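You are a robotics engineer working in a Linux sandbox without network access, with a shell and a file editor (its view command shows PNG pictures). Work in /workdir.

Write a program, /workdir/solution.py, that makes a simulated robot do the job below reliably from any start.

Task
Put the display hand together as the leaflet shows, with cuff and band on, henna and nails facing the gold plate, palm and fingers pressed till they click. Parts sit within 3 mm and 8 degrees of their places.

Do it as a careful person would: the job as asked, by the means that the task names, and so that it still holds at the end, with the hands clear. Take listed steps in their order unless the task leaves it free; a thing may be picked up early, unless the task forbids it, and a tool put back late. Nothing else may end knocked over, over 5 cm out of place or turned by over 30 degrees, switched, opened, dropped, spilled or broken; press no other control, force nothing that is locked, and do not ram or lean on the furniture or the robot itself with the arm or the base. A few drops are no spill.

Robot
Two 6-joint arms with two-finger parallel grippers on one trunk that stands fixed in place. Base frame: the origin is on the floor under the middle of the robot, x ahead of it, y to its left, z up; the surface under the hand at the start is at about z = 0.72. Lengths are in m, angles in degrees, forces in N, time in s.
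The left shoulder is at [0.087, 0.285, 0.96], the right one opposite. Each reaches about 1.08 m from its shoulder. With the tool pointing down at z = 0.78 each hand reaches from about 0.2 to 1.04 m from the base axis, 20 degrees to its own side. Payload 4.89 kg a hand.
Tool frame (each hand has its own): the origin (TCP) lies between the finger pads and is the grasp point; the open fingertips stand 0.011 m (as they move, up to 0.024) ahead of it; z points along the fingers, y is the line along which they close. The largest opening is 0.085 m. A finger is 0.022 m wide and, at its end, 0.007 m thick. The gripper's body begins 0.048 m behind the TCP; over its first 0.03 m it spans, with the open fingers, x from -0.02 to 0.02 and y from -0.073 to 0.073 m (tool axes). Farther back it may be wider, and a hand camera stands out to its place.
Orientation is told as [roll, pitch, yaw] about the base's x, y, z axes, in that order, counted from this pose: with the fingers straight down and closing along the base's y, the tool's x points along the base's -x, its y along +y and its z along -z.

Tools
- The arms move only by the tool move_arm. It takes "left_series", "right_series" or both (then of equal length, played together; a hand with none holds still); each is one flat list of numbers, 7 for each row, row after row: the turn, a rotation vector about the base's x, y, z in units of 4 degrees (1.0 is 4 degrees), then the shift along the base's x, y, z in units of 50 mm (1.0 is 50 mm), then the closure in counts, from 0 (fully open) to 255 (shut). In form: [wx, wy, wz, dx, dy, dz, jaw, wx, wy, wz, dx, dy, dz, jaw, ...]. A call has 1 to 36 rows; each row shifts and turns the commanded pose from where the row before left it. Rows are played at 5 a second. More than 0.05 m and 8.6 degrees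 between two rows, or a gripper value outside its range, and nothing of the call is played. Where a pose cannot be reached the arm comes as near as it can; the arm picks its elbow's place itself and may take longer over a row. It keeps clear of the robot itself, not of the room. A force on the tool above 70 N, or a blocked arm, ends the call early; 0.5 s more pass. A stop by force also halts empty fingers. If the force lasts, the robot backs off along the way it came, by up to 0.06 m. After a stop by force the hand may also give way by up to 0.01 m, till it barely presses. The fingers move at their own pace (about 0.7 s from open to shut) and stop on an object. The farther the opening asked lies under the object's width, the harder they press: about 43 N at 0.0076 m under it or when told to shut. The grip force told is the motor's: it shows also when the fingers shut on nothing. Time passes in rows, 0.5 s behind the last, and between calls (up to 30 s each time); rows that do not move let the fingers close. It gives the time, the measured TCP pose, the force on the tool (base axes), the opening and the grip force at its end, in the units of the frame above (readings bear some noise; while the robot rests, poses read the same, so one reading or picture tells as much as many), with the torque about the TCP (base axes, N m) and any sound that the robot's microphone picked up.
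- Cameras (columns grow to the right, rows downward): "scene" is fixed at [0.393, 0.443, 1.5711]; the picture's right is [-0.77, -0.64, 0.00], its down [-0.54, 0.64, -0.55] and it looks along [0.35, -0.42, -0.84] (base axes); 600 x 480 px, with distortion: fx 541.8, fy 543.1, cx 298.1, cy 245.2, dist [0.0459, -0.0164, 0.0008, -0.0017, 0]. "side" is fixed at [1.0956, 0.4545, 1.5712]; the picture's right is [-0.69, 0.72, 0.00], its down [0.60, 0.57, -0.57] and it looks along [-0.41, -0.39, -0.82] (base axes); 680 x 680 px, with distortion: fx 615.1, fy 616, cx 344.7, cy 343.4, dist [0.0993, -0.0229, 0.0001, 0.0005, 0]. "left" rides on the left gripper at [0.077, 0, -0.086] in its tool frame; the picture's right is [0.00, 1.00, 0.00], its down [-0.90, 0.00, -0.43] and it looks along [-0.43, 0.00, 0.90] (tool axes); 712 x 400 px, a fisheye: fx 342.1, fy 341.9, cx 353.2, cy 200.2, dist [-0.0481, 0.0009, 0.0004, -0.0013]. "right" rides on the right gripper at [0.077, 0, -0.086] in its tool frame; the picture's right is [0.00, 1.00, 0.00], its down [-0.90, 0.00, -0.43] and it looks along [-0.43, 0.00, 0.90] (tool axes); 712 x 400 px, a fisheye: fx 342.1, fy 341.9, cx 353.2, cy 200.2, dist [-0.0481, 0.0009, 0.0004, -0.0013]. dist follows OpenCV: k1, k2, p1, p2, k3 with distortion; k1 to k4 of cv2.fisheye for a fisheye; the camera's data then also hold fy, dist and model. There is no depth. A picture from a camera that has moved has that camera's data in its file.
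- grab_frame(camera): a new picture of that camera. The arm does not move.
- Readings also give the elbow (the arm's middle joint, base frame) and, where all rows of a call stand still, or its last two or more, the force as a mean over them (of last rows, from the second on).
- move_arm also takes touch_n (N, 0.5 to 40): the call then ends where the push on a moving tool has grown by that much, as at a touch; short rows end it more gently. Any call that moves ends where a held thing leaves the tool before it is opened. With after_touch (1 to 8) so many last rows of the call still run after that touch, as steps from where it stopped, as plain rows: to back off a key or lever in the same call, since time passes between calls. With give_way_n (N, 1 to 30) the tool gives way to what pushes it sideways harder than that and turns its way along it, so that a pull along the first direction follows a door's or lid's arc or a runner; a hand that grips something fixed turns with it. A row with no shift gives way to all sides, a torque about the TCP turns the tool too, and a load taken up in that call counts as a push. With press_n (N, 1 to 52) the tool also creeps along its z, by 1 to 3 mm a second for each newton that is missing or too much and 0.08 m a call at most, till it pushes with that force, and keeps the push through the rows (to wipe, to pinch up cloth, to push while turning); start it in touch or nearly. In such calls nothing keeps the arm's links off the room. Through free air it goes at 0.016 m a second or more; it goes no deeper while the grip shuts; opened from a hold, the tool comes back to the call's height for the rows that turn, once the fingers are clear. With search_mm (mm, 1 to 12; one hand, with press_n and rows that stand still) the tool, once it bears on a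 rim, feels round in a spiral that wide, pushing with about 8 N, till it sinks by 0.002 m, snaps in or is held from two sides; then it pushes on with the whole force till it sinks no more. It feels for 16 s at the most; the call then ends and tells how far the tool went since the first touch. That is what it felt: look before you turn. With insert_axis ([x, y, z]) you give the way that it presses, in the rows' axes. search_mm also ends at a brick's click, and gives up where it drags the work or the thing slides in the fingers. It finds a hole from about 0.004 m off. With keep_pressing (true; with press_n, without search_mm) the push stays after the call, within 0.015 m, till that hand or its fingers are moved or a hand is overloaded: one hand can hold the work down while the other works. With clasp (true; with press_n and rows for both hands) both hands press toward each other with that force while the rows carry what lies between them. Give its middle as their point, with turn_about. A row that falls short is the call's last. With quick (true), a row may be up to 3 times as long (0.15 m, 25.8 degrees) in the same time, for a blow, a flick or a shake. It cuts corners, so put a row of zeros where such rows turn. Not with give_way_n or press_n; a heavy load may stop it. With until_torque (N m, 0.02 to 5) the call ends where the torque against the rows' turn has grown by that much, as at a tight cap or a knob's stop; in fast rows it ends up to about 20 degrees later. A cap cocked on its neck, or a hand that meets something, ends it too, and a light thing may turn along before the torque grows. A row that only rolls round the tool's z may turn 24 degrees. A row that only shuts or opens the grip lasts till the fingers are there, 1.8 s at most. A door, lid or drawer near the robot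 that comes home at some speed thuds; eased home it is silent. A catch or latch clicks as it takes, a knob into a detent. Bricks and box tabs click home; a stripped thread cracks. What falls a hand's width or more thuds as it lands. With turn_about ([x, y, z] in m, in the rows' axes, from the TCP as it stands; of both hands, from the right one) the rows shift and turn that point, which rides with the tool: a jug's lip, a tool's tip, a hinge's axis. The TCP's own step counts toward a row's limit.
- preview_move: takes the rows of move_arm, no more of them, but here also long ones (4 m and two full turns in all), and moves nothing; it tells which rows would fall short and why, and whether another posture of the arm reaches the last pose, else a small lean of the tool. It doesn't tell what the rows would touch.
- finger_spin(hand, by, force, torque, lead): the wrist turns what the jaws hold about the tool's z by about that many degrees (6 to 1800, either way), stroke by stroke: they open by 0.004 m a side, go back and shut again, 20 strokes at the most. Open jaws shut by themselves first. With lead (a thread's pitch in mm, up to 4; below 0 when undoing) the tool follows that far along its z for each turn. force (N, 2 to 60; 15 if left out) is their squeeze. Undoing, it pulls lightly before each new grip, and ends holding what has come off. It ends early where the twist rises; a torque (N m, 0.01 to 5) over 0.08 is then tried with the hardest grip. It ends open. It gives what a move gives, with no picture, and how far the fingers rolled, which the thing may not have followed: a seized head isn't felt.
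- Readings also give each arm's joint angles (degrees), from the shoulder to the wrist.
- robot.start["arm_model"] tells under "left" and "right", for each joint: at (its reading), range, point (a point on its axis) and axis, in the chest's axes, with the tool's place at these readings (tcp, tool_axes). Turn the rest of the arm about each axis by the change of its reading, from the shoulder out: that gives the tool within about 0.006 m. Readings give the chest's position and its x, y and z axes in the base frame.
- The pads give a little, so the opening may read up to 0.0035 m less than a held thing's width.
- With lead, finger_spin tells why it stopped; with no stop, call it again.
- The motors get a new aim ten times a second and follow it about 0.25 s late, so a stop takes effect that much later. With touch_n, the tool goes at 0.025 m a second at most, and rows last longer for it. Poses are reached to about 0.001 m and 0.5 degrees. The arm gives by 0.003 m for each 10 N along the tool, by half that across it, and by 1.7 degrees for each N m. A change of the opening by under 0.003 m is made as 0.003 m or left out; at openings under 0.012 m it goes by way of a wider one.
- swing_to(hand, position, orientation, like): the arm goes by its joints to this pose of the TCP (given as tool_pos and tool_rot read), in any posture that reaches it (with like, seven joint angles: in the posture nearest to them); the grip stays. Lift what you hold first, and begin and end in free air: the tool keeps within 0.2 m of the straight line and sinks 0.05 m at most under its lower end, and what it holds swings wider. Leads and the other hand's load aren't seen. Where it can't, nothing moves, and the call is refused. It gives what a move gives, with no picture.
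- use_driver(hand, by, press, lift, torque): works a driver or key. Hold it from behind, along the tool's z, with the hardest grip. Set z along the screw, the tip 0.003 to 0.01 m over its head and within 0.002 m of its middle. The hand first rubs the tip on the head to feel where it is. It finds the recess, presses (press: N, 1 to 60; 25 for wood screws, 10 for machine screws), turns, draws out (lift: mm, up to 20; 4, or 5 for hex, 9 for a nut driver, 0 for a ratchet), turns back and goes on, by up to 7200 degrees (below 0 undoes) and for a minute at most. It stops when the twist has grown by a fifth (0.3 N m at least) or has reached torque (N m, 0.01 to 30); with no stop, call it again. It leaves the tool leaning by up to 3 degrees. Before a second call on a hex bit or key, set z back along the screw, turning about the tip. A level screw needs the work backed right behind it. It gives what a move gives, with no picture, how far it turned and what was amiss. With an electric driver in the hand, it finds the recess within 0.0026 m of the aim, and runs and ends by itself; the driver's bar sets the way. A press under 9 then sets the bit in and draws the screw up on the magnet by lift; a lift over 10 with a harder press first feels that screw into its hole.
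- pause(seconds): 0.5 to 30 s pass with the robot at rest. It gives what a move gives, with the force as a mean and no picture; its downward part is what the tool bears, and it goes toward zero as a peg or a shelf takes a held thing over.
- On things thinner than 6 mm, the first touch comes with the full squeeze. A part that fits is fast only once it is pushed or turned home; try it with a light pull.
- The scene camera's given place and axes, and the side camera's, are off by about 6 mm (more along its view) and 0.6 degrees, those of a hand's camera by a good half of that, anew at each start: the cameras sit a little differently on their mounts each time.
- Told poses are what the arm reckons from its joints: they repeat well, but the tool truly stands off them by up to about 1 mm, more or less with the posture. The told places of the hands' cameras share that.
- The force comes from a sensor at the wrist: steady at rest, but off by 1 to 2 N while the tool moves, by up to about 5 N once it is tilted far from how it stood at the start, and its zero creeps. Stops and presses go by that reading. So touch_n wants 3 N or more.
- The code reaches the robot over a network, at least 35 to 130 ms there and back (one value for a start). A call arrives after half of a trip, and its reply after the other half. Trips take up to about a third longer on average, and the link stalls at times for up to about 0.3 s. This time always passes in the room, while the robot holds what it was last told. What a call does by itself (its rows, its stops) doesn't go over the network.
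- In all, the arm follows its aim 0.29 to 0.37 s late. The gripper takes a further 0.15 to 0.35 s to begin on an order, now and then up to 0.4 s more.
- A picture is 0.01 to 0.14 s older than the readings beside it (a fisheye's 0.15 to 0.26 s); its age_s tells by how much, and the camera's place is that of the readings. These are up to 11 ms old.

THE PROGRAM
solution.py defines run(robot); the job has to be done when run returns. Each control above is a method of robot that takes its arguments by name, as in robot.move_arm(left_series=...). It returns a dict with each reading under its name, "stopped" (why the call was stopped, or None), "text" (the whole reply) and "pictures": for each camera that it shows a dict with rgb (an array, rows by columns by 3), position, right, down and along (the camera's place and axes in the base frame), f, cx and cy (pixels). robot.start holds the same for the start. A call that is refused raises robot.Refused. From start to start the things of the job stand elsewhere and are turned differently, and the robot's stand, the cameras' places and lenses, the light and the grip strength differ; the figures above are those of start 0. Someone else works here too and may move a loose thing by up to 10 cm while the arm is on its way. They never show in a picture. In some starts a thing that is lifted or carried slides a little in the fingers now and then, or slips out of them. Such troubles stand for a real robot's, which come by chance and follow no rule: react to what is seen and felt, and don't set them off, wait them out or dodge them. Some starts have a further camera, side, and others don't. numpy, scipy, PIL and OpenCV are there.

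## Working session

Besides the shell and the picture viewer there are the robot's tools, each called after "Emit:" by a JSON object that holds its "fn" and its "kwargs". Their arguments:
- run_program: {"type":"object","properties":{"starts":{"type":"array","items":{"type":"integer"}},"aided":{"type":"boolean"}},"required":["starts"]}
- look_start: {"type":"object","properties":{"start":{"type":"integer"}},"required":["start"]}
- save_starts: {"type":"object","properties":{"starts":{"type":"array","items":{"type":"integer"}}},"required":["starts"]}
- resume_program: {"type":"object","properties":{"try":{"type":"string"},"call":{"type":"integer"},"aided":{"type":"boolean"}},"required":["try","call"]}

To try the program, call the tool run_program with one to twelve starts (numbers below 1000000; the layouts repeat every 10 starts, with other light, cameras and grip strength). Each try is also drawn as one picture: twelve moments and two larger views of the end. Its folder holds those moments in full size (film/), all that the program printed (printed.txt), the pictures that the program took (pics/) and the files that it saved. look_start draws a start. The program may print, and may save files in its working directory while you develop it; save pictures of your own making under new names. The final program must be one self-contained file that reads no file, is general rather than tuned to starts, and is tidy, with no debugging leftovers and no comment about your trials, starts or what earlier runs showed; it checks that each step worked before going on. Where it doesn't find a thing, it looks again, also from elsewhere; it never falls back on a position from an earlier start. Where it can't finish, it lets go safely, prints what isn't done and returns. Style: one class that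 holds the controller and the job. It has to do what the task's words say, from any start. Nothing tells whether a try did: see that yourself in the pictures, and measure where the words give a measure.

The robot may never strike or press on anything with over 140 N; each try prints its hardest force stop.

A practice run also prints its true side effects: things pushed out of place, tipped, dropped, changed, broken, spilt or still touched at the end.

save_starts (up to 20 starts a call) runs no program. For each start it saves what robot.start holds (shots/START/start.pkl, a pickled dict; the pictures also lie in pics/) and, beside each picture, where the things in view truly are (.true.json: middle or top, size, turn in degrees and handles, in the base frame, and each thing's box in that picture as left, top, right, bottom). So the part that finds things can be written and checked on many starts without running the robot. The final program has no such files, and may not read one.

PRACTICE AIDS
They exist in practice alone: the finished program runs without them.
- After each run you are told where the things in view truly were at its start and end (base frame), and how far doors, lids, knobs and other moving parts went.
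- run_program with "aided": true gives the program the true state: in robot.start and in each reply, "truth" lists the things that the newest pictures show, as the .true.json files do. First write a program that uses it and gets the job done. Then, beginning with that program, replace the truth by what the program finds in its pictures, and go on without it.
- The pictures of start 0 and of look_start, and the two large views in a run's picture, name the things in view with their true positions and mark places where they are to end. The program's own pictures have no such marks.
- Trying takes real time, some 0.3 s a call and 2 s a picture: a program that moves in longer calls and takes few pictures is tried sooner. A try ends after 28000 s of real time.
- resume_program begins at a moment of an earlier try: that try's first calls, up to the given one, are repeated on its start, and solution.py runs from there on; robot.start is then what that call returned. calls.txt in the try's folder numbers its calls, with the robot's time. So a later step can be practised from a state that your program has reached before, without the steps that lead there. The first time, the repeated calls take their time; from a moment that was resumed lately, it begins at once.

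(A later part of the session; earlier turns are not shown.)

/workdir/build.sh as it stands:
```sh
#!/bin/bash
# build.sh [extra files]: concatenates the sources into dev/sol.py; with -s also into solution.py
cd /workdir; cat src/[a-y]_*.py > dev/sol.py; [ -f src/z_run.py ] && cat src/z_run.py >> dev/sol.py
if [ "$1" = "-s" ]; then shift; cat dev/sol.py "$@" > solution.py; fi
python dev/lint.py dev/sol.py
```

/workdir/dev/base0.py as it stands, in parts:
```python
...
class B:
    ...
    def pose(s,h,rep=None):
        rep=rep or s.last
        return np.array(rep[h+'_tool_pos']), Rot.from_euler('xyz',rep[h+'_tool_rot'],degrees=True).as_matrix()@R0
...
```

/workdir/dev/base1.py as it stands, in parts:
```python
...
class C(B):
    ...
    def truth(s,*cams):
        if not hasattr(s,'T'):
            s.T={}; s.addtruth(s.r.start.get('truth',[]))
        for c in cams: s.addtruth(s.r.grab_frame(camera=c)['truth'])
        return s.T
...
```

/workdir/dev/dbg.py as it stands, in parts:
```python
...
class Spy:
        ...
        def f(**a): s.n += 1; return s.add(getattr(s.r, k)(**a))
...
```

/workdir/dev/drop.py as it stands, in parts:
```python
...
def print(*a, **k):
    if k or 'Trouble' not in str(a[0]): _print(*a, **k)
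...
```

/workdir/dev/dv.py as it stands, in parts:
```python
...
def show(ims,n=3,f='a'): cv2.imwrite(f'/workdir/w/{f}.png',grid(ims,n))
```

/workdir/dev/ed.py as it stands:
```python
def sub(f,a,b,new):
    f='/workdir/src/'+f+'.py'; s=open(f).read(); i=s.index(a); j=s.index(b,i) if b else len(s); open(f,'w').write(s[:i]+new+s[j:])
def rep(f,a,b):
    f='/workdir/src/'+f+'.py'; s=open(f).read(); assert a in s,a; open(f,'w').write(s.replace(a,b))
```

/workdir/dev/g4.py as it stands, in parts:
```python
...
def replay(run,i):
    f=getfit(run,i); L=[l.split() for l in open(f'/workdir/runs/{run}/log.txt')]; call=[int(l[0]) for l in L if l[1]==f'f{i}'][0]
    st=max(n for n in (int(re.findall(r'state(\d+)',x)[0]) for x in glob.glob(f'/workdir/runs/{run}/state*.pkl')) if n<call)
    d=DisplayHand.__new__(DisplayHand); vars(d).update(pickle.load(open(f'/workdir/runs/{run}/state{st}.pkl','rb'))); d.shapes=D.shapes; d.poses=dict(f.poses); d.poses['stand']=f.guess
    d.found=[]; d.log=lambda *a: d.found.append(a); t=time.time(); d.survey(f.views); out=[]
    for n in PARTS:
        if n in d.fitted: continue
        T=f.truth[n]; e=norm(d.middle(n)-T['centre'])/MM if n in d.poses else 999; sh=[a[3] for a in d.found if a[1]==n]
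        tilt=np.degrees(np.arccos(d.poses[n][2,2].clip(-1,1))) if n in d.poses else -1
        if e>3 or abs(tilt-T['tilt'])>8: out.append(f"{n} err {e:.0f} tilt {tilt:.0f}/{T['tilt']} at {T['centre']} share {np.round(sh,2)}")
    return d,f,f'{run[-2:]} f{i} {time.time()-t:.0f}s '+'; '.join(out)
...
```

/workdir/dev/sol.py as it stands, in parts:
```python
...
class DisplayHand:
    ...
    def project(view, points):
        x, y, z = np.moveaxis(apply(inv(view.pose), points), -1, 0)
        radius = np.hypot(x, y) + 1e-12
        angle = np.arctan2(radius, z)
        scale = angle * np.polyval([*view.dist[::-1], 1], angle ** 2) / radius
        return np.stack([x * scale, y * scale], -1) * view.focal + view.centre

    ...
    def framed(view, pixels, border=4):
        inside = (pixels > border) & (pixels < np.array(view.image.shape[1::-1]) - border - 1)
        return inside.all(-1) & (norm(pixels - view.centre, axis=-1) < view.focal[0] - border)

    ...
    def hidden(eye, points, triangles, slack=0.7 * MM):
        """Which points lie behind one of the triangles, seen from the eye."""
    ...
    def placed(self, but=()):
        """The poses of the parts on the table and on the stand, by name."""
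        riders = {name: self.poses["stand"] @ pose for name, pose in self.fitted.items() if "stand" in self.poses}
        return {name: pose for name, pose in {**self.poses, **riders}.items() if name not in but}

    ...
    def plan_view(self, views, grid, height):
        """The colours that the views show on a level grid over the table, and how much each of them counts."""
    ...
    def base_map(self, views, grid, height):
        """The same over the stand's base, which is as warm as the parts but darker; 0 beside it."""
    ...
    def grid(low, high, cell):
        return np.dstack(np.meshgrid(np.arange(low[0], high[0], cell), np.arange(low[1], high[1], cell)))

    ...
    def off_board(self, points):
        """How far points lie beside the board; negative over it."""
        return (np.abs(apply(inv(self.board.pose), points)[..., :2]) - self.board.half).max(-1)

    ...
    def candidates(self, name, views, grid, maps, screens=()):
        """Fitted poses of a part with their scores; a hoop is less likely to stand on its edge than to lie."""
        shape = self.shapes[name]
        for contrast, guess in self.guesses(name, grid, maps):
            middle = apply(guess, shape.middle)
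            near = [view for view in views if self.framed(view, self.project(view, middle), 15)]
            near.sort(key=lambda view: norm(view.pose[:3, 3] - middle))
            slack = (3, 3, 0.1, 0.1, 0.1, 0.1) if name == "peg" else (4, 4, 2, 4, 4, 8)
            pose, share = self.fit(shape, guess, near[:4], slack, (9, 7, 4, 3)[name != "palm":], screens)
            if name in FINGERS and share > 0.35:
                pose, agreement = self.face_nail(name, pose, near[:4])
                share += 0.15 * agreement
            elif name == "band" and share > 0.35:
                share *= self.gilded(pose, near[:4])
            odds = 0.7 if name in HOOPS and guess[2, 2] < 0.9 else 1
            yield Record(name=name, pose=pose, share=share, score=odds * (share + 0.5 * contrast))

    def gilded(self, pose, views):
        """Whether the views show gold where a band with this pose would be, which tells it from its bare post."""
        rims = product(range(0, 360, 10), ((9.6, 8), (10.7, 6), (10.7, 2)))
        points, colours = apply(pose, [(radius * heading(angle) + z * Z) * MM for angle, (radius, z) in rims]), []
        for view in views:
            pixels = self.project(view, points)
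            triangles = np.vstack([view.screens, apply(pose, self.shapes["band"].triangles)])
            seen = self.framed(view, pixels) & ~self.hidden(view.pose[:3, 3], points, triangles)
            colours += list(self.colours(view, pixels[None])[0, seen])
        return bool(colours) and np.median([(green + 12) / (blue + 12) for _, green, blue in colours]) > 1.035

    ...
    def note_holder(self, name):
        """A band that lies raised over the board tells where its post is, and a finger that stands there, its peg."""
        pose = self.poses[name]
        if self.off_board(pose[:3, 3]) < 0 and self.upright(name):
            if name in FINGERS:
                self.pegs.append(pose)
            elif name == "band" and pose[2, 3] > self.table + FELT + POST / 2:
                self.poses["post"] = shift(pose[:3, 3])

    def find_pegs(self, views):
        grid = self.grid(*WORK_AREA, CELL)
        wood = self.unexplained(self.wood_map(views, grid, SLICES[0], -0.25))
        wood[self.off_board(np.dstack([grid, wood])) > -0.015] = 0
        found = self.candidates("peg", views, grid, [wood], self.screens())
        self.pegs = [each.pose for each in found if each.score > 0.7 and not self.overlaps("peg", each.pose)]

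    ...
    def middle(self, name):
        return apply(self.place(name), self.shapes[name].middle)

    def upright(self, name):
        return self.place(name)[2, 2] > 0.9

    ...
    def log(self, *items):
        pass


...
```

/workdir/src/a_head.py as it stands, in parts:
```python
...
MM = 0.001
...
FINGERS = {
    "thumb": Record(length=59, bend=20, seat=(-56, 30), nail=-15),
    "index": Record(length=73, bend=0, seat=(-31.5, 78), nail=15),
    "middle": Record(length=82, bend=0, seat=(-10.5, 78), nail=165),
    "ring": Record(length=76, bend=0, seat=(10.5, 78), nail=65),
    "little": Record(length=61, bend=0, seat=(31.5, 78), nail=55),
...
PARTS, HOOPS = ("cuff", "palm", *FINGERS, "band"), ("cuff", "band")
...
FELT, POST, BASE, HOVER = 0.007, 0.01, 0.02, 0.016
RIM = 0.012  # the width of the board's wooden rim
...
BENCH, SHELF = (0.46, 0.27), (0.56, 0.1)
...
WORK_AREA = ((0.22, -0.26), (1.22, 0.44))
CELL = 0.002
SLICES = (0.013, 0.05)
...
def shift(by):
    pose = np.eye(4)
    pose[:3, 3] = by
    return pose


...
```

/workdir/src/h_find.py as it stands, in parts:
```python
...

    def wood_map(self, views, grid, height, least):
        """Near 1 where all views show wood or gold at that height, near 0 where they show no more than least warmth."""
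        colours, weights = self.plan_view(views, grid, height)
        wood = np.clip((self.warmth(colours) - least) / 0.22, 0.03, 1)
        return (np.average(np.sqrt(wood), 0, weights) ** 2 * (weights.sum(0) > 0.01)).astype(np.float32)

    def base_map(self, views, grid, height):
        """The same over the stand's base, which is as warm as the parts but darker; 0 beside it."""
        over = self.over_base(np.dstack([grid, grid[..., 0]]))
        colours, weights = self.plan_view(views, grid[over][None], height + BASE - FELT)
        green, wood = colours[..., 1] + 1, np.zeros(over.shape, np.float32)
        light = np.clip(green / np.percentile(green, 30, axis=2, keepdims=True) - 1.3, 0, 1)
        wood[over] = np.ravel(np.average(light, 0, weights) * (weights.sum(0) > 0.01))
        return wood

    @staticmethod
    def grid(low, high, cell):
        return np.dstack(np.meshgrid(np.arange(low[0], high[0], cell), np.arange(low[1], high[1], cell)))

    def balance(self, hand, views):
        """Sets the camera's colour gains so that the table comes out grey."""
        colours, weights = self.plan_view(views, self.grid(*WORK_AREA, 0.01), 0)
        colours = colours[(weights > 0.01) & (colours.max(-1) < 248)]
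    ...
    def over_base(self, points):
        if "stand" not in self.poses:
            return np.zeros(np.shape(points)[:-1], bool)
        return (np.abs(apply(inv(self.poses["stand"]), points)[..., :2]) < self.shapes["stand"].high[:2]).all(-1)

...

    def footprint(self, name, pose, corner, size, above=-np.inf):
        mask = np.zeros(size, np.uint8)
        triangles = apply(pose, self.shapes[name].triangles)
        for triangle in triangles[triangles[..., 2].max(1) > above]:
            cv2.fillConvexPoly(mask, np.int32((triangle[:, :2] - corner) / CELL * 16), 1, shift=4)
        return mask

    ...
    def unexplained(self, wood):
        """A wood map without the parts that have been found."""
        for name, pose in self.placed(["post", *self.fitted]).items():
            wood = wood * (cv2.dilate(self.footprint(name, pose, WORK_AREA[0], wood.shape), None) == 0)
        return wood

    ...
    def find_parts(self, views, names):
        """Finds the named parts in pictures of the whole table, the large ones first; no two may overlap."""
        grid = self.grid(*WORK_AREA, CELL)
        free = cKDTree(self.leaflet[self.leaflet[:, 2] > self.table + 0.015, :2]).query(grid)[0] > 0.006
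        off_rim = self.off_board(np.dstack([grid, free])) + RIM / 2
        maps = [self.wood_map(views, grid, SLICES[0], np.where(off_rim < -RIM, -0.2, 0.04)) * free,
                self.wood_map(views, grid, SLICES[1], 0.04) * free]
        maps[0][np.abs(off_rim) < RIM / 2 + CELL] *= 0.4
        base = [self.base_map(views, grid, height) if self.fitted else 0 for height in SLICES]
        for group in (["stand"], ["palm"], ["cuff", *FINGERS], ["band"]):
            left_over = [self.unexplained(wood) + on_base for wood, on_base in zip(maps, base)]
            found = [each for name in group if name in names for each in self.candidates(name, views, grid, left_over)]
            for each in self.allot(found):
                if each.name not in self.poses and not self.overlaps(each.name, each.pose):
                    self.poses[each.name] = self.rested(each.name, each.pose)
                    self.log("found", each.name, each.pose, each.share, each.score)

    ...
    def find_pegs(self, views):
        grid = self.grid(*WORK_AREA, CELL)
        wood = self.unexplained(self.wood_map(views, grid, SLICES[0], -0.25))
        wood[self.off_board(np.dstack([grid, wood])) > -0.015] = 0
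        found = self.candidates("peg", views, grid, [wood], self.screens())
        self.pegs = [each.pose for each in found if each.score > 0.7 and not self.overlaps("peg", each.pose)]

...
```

View /workdir/w/a.png

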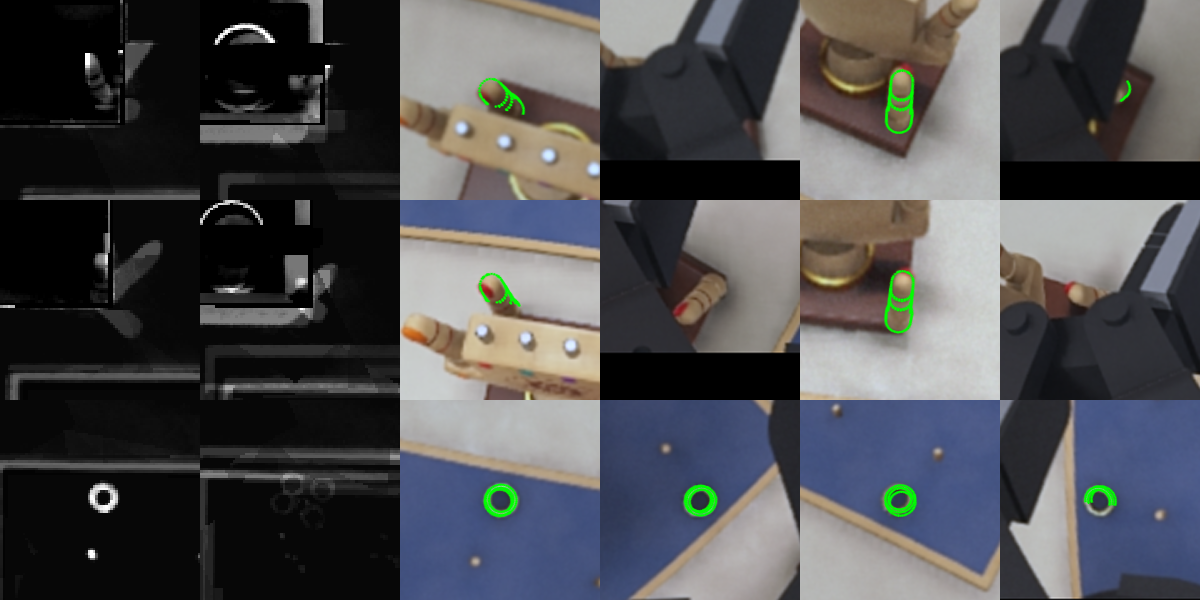

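```bash
cd /workdir/dev; cat > h8.py <<'EOF'
from g4 import *
ims=[]
for a in sys.argv[1:]:
    s,i,n=a.split(':'); run=glob.glob(f'/workdir/runs/02[49]_start{s}')[0].split('/')[-1]; d,f,txt=replay(run,int(i)); t=np.array(f.truth[n]['centre']); g=d.grid(np.array(BENCH)-.1,np.array(BENCH)+.1,CELL); p=((t[:2]-g[0,0])/CELL*2).astype(int)
    for h in (.026,.063):
        c,w=d.plan_view(f.views,g,h); L=np.log(c+6); y=L[...,1]-L[...,2]-.5*(L[...,0]-L[...,1])
        for m in (np.average(np.sqrt(np.clip((y-.04)/.1,.03,1)),0,w)**2*(w.sum(0)>.01), d.base_map(f.views,g,h-.013)):
            I=cv2.resize(cv2.cvtColor((m.clip(0,1)*255).astype(np.uint8),8),(200,200),interpolation=0); cv2.circle(I,tuple(p.tolist()),16,(0,0,255)); ims.append(I[::-1])
show(ims,4)
EOF
python h8.py 64:91:index 69:88:index 44:97:middle 43:232:band
```

```text
(no output)
```

View /workdir/w/a.png

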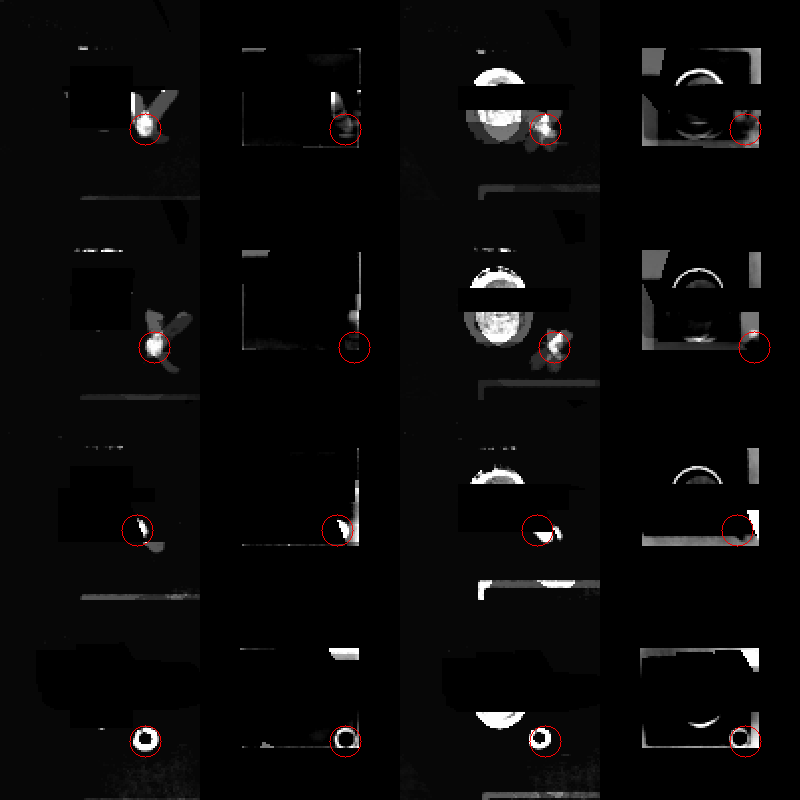

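```bash
cd /workdir/dev; cat > g7.py <<'EOF'
"""Replays all saved surveys; prints those with a loose part missed. usage: g7.py part parts"""
from g4 import *
import os
jobs=[]
for r in sorted(glob.glob('/workdir/runs/02[3459]_start*')):
    last=None
    for l in open(r+'/log.txt'):
        w=l.split()
        if w[2]=='TROUBLE': why=' '.join(w[3:])
        if w[2]=='STEP': why='step'+w[0]
        if w[2]=='stand' and why!=last: jobs.append((r.split('/')[-1],int(w[1][1:]))); last=why
k,n=map(int,sys.argv[1:3]); tot=0
for run,i in jobs[k::n]:
    try: d,f,txt=replay(run,i)
    except RuntimeError as e: print(run[-2:],i,'ERR',e,flush=True); continue
    except IndexError: continue
    out=[]; tot+=1
    for m in PARTS:
        if m in d.fitted: continue
        T=f.truth[m]; c=np.array(T['centre'])
        if c[2]>.8 or (m=='cuff' and norm(c[:2]-d.poses['stand'][:2,3])<.01): out+=[f'(phantom {m})']*(m in d.poses and norm(d.middle(m)-c)>.03); continue
        e=norm(d.middle(m)-c)/MM if m in d.poses else 999; tilt=np.degrees(np.arccos(abs(d.poses[m][2,2]).clip(-1,1))) if m in d.poses else -1
        if e>4 or abs(tilt-min(T['tilt'],180-T['tilt']))>10: out.append(f"{m} e{e:.0f} t{tilt:.0f}/{T['tilt']} {c.round(2).tolist()}")
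    if out: print(run[-2:],i,'; '.join(out),flush=True)
print('total',tot)
EOF
cat > g7.sh <<'EOF'
#!/bin/bash
cd /workdir; ./build.sh; rm -rf /tmp/g7; mkdir /tmp/g7; cp dev/*.py /tmp/g7; cd /tmp/g7; sed -i "s#sys.path.insert(0,'/workdir/dev')##" dv.py; export OMP_NUM_THREADS=1 OPENBLAS_NUM_THREADS=1
python g7.py 0 2 > a.txt 2>&1 & python g7.py 1 2 > b.txt 2>&1; wait; sort -n -k1 -k2 a.txt b.txt > /workdir/w/g7_$1.txt
EOF
chmod +x g7.sh; sed -i 's/out+=\[f.(phantom {m}).\]\*(m in d.poses and norm(d.middle(m)-c)>.03)/out+=[f"(phantom {m})"]*int(m in d.poses and norm(d.middle(m)-c)>.03)/' g7.py
python - <<'EOF'
from ed import *
rep('h_find','''            near = [view for view in views if self.framed(view, self.project(view, middle), 15)]
''','''            near = [view for view in views if self.framed(view, self.project(view, middle), 15)
                    and not self.hidden(view.pose[:3, 3], middle[None], view.screens)]
''')
rep('h_find','''            elif name == "band" and share > 0.35:
''','''            elif name == "band" and self.raised(pose):
''')
rep('h_find','''    def gilded(self''','''    def raised(self, pose):
        """Whether a band with this pose is as high over the board as on its post."""
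        return self.off_board(pose[:3, 3]) < 0 and pose[2, 2] > 0.9 and pose[2, 3] > self.table + FELT + POST / 2

    def gilded(self''')
sub('h_find','''        if self.off_board(pose[:3, 3]) < 0 and self.upright(name):''','    def find_pegs','''        if name in FINGERS and self.upright(name) and self.off_board(pose[:3, 3]) < 0:
            self.pegs.append(pose)
        elif name == "band" and self.raised(pose):
            self.poses["post"] = shift(pose[:3, 3])

''')
EOF
time ./g7.sh warm; grep -v "^[0-9]* [0-9]* (phantom [a-z]*)$" ../w/g7_warm.txt; grep -c phantom ../w/g7_warm.txt
```

```text
Still running in the background as job /tmp/bash_jobs.1000/b4dd62349eac (pid 3974).
```

```bash
cd /workdir/dev; cp ../src/h_find.py ../w/h_find_warm.py; python - <<'EOF'
from ed import *
sub('h_find','    def wood_map(','    @staticmethod\n    def grid','''    def wood_map(self, views, grid, height, tint, least):
        """Near 1 where all views show wood or gold at that height, near 0 where their tint is no more than least."""
        colours, weights = self.plan_view(views, grid, height)
        wood = np.clip((tint(colours) - least) / 0.22, 0.03, 1)
        return (np.average(np.sqrt(wood), 0, weights) ** 2 * (weights.sum(0) > 0.01)).astype(np.float32)

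''')
rep('d_vision','''    @staticmethod
    def framed(''','''    @staticmethod
    def blondness(colours):
        """Like warmth, but low also for the stand's dark wood."""
        return np.log(colours + 6) @ (-1, 3, -2)

    @staticmethod
    def framed(''')
sub('h_find','        off_rim = self.off_board(','            found = [each for name in group','''        spots, tint = np.dstack([grid, 0 * free]), self.warmth if "stand" in names else self.blondness
        off_rim = self.off_board(spots) + RIM / 2
        slices = [(SLICES[0] + (BASE - FELT) * self.over_base(spots), np.where(off_rim < -RIM, -0.2, 0.05)),
                  (SLICES[1], 0.05)]
        maps = [self.wood_map(views, grid, height, tint, least) * free for height, least in slices]
        maps[0][np.abs(off_rim) < RIM / 2 + CELL] *= 0.4
        for group in (["stand"], ["palm"], ["cuff", *FINGERS], ["band"]):
            left_over = [self.unexplained(wood) for wood in maps]
''')
sub('h_find','''        """A wood map without the parts''','        return wood\n\n    def allot','''        """A wood map without the parts that have been found; others may lie on the stand's base."""
        for name, pose in self.placed(["post", *self.fitted]).items():
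            above = pose[2, 3] + BASE + MM if name == "stand" else 0
            wood = wood * (cv2.dilate(self.footprint(name, pose, WORK_AREA[0], wood.shape, above), None) == 0)
''')
rep('h_find','def footprint(self, name, pose, corner, size, above=-np.inf):','def footprint(self, name, pose, corner, size, above):')
rep('h_find','self.wood_map(views, grid, SLICES[0], -0.25)','self.wood_map(views, grid, SLICES[0], self.warmth, -0.25)')
EOF
grep -n "in the way over\|proper hold" -B3 ../runs/029_start{65,68,71}/log.txt | grep -v "^--" | sed 's#.*start##; s#/log.txt.[0-9]*.# #' | cut -c1-120
```

```text
65 960 f106 confirm middle err[ 0.3 -0.6  0.4] yaw 9.4/10 tilt 92.1/92 0.8301
65 964 f108 confirm middle err[ 0.4 -0.5  0.8] yaw 9.4/10 tilt 92.2/92 0.8099
65 970 f108 hold middle 0.0235 [5.9 1.7 0.8]
65 970 f108 TROUBLE the left hand has no proper hold of the middle
65 1037 f114 confirm middle err[-0.   0.2  0.3] yaw 10.3/10 tilt 92.1/92 0.8195
65 1041 f116 confirm middle err[0.2 0.3 0.6] yaw 10.3/10 tilt 92.0/92 0.8068
65 1047 f116 hold middle 0.024 [6.3 0.7 1.3]
65 1047 f116 TROUBLE the left hand has no proper hold of the middle
65 1113 f122 confirm middle err[-0.1  0.3  0.4] yaw 10.4/11 tilt 92.0/92 0.8248
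65 1117 f124 confirm middle err[-0.1  0.3  0.8] yaw 10.1/11 tilt 92.3/92 0.8011
65 1123 f124 hold middle 0.024 [5.2 1.8 0.7]
65 1123 f124 TROUBLE the left hand has no proper hold of the middle
68 717 f91 STEP ('index',) 1393 1442
68 725 f92 confirm index err[-0.2 -0.2  0.5] yaw -6.5/-7 tilt 91.8/92 0.6857
68 729 f94 confirm index err[-0.2  0.2  0.6] yaw -6.3/-7 tilt 91.6/92 0.7416
68 734 f94 TROUBLE something is in the way over the index
68 793 f99 seated index err[ 62.5 154.2 177.7] yaw 180.0/-7 tilt 0.0/92 0.1296 0 [1.85 4.02 5.42] [-0. -0. -0.]
68 801 f100 confirm index err[-0.2 -0.   0.5] yaw -6.1/-7 tilt 91.9/92 0.6737
68 805 f102 confirm index err[-0.3  0.2  0.6] yaw -6.5/-7 tilt 91.7/92 0.7545
68 810 f102 TROUBLE something is in the way over the index
68 868 f107 seated index err[ 62.9 152.7 173.2] yaw 179.9/-7 tilt 0.0/92 0.1488 0 [2.22 2.57 0.98] [ 0. -0. -0.]
68 876 f108 confirm index err[-0.2 -0.1  0.5] yaw -6.0/-7 tilt 91.8/92 0.6942
68 880 f110 confirm index err[-0.2  0.3  0.7] yaw -6.5/-7 tilt 91.7/92 0.7256
68 885 f110 TROUBLE something is in the way over the index
68 943 f115 seated index err[ 63.5 152.3 174.8] yaw 180.0/-7 tilt 0.0/92 0.1249 0 [3.03 2.17 2.53] [ 0. -0.  0.]
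68 951 f116 confirm index err[-0.4  0.1  0.8] yaw -4.5/-7 tilt 91.0/92 0.7015
68 955 f118 confirm index err[-0.3  0.2  0.8] yaw -6.0/-7 tilt 91.4/92 0.7416
68 960 f118 TROUBLE something is in the way over the index
71 1211 f154 seated ring err[-54.2 139.2 166. ] yaw 179.8/-123 tilt 0.0/92 0.09769 0.05662 [ 3.92 -1.56 -0.46] [-0.  0. 
71 1220 f155 confirm ring err[-0.4  0.4  0.8] yaw -124.2/-123 tilt 92.0/92 0.8156
71 1224 f157 confirm ring err[-0.2  0.4  0.4] yaw -123.2/-123 tilt 92.3/92 0.7908
71 1229 f157 TROUBLE something is in the way over the ring
71 1286 f162 seated ring err[-54.  138.7 164.9] yaw 179.8/-123 tilt 0.0/92 0.1299 0.05169 [ 4.18 -1.98 -1.62] [-0.  0. -
71 1295 f163 confirm ring err[-0.6  0.7  0.6] yaw -123.3/-123 tilt 92.3/92 0.8106
71 1299 f165 confirm ring err[-0.5  0.6  0.7] yaw -123.0/-123 tilt 92.4/92 0.7766
71 1304 f165 TROUBLE something is in the way over the ring
71 1361 f170 seated ring err[-54.9 139.  170.2] yaw 179.8/-123 tilt 0.0/92 0.1131 0.08141 [ 3.52 -1.55  3.69] [-0.  0. -
71 1369 f171 confirm ring err[-0.4  0.6  0.3] yaw -123.4/-123 tilt 92.3/92 0.8082
71 1373 f173 confirm ring err[-0.3  0.5  0.7] yaw -122.7/-123 tilt 92.5/92 0.791
71 1378 f173 TROUBLE something is in the way over the ring
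```

```bash
cd /workdir; ls /tmp/bash_jobs.1000/b4dd62349eac; cat /tmp/bash_jobs.1000/b4dd62349eac/rc; wc -l w/g7_warm.txt; ps aux | grep python | head; wc -l src/*.py
```

```text
pid
stderr
stdout
waiter
agent     4238  0.0  0.0   4320  2640 ?        S    23:12   0:00 grep python
  117 src/a_head.py
   20 src/b_init.py
  110 src/c_shapes.py
  121 src/d_vision.py
  167 src/e_motion.py
   76 src/f_move.py
  112 src/g_look.py
  367 src/h_find.py
  413 src/i_handle.py
  260 src/k_job.py
    4 src/z_run.py
 1767 totalcat: /tmp/bash_jobs.1000/b4dd62349eac/rc: No such file or directory
wc: w/g7_warm.txt: No such file or directory
```

```bash
cd /workdir; cat dev/g7.sh; cat dev/g7.py 2>/dev/null
```

```text
Run 024 (drop test 40-44,47,48,50-52): failures: 40 board dragged 10cm (tee pile pushed), 43/44/47/48/51 parts on/near stand base, 50/52 palm
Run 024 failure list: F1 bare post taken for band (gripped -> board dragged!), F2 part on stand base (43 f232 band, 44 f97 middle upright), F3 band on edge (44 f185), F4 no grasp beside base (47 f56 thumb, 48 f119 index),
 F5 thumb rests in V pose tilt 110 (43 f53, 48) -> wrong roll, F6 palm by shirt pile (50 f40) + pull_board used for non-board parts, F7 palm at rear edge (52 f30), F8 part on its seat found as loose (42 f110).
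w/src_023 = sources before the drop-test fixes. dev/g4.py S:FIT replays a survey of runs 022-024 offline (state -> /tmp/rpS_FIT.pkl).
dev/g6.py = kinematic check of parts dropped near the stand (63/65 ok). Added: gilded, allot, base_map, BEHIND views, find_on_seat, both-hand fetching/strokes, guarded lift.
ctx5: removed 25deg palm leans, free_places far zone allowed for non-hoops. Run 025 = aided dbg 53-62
Run 025: 9/10 ok. 55: band slipped, stood ON EDGE (z .737) -> not found. 56: 'no clear way for the left arm' once. => must handle band on edge
Added: hoop on edge (rests, topple, push), slow carry, set_down takes tool goal. Tested in 026-028 (dev/edge.py).
free_places now soft + handy(). Run 029 = drop test 63-72
Run 029 drop test: 5 clean; failures 64 index upright on base, 69 index upright on base, 65 middle, 68 index+band, 71 ring. no side effects
#!/bin/bash
cd /workdir; ./build.sh; rm -rf /tmp/g7; mkdir /tmp/g7; cp dev/*.py /tmp/g7; cd /tmp/g7; sed -i "s#sys.path.insert(0,'/workdir/dev')##" dv.py; export OMP_NUM_THREADS=1 OPENBLAS_NUM_THREADS=1
python g7.py 0 2 > a.txt 2>&1 & python g7.py 1 2 > b.txt 2>&1; wait; sort -n -k1 -k2 a.txt b.txt > /workdir/w/g7_$1.txt
"""Replays all saved surveys; prints those with a loose part missed. usage: g7.py part parts"""
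from g4 import *
import os
jobs=[]
for r in sorted(glob.glob('/workdir/runs/02[3459]_start*')):
    last=None
    for l in open(r+'/log.txt'):
        w=l.split()
        if w[2]=='TROUBLE': why=' '.join(w[3:])
        if w[2]=='STEP': why='step'+w[0]
        if w[2]=='stand' and why!=last: jobs.append((r.split('/')[-1],int(w[1][1:]))); last=why
k,n=map(int,sys.argv[1:3]); tot=0
for run,i in jobs[k::n]:
    try: d,f,txt=replay(run,i)
    except RuntimeError as e: print(run[-2:],i,'ERR',e,flush=True); continue
    except IndexError: continue
    out=[]; tot+=1
    for m in PARTS:
        if m in d.fitted: continue
        T=f.truth[m]; c=np.array(T['centre'])
        if c[2]>.8 or (m=='cuff' and norm(c[:2]-d.poses['stand'][:2,3])<.01): out+=[f"(phantom {m})"]*int(m in d.poses and norm(d.middle(m)-c)>.03); continue
        e=norm(d.middle(m)-c)/MM if m in d.poses else 999; tilt=np.degrees(np.arccos(abs(d.poses[m][2,2]).clip(-1,1))) if m in d.poses else -1
        if e>4 or abs(tilt-min(T['tilt'],180-T['tilt']))>10: out.append(f"{m} e{e:.0f} t{tilt:.0f}/{T['tilt']} {c.round(2).tolist()}")
    if out: print(run[-2:],i,'; '.join(out),flush=True)
print('total',tot)
```

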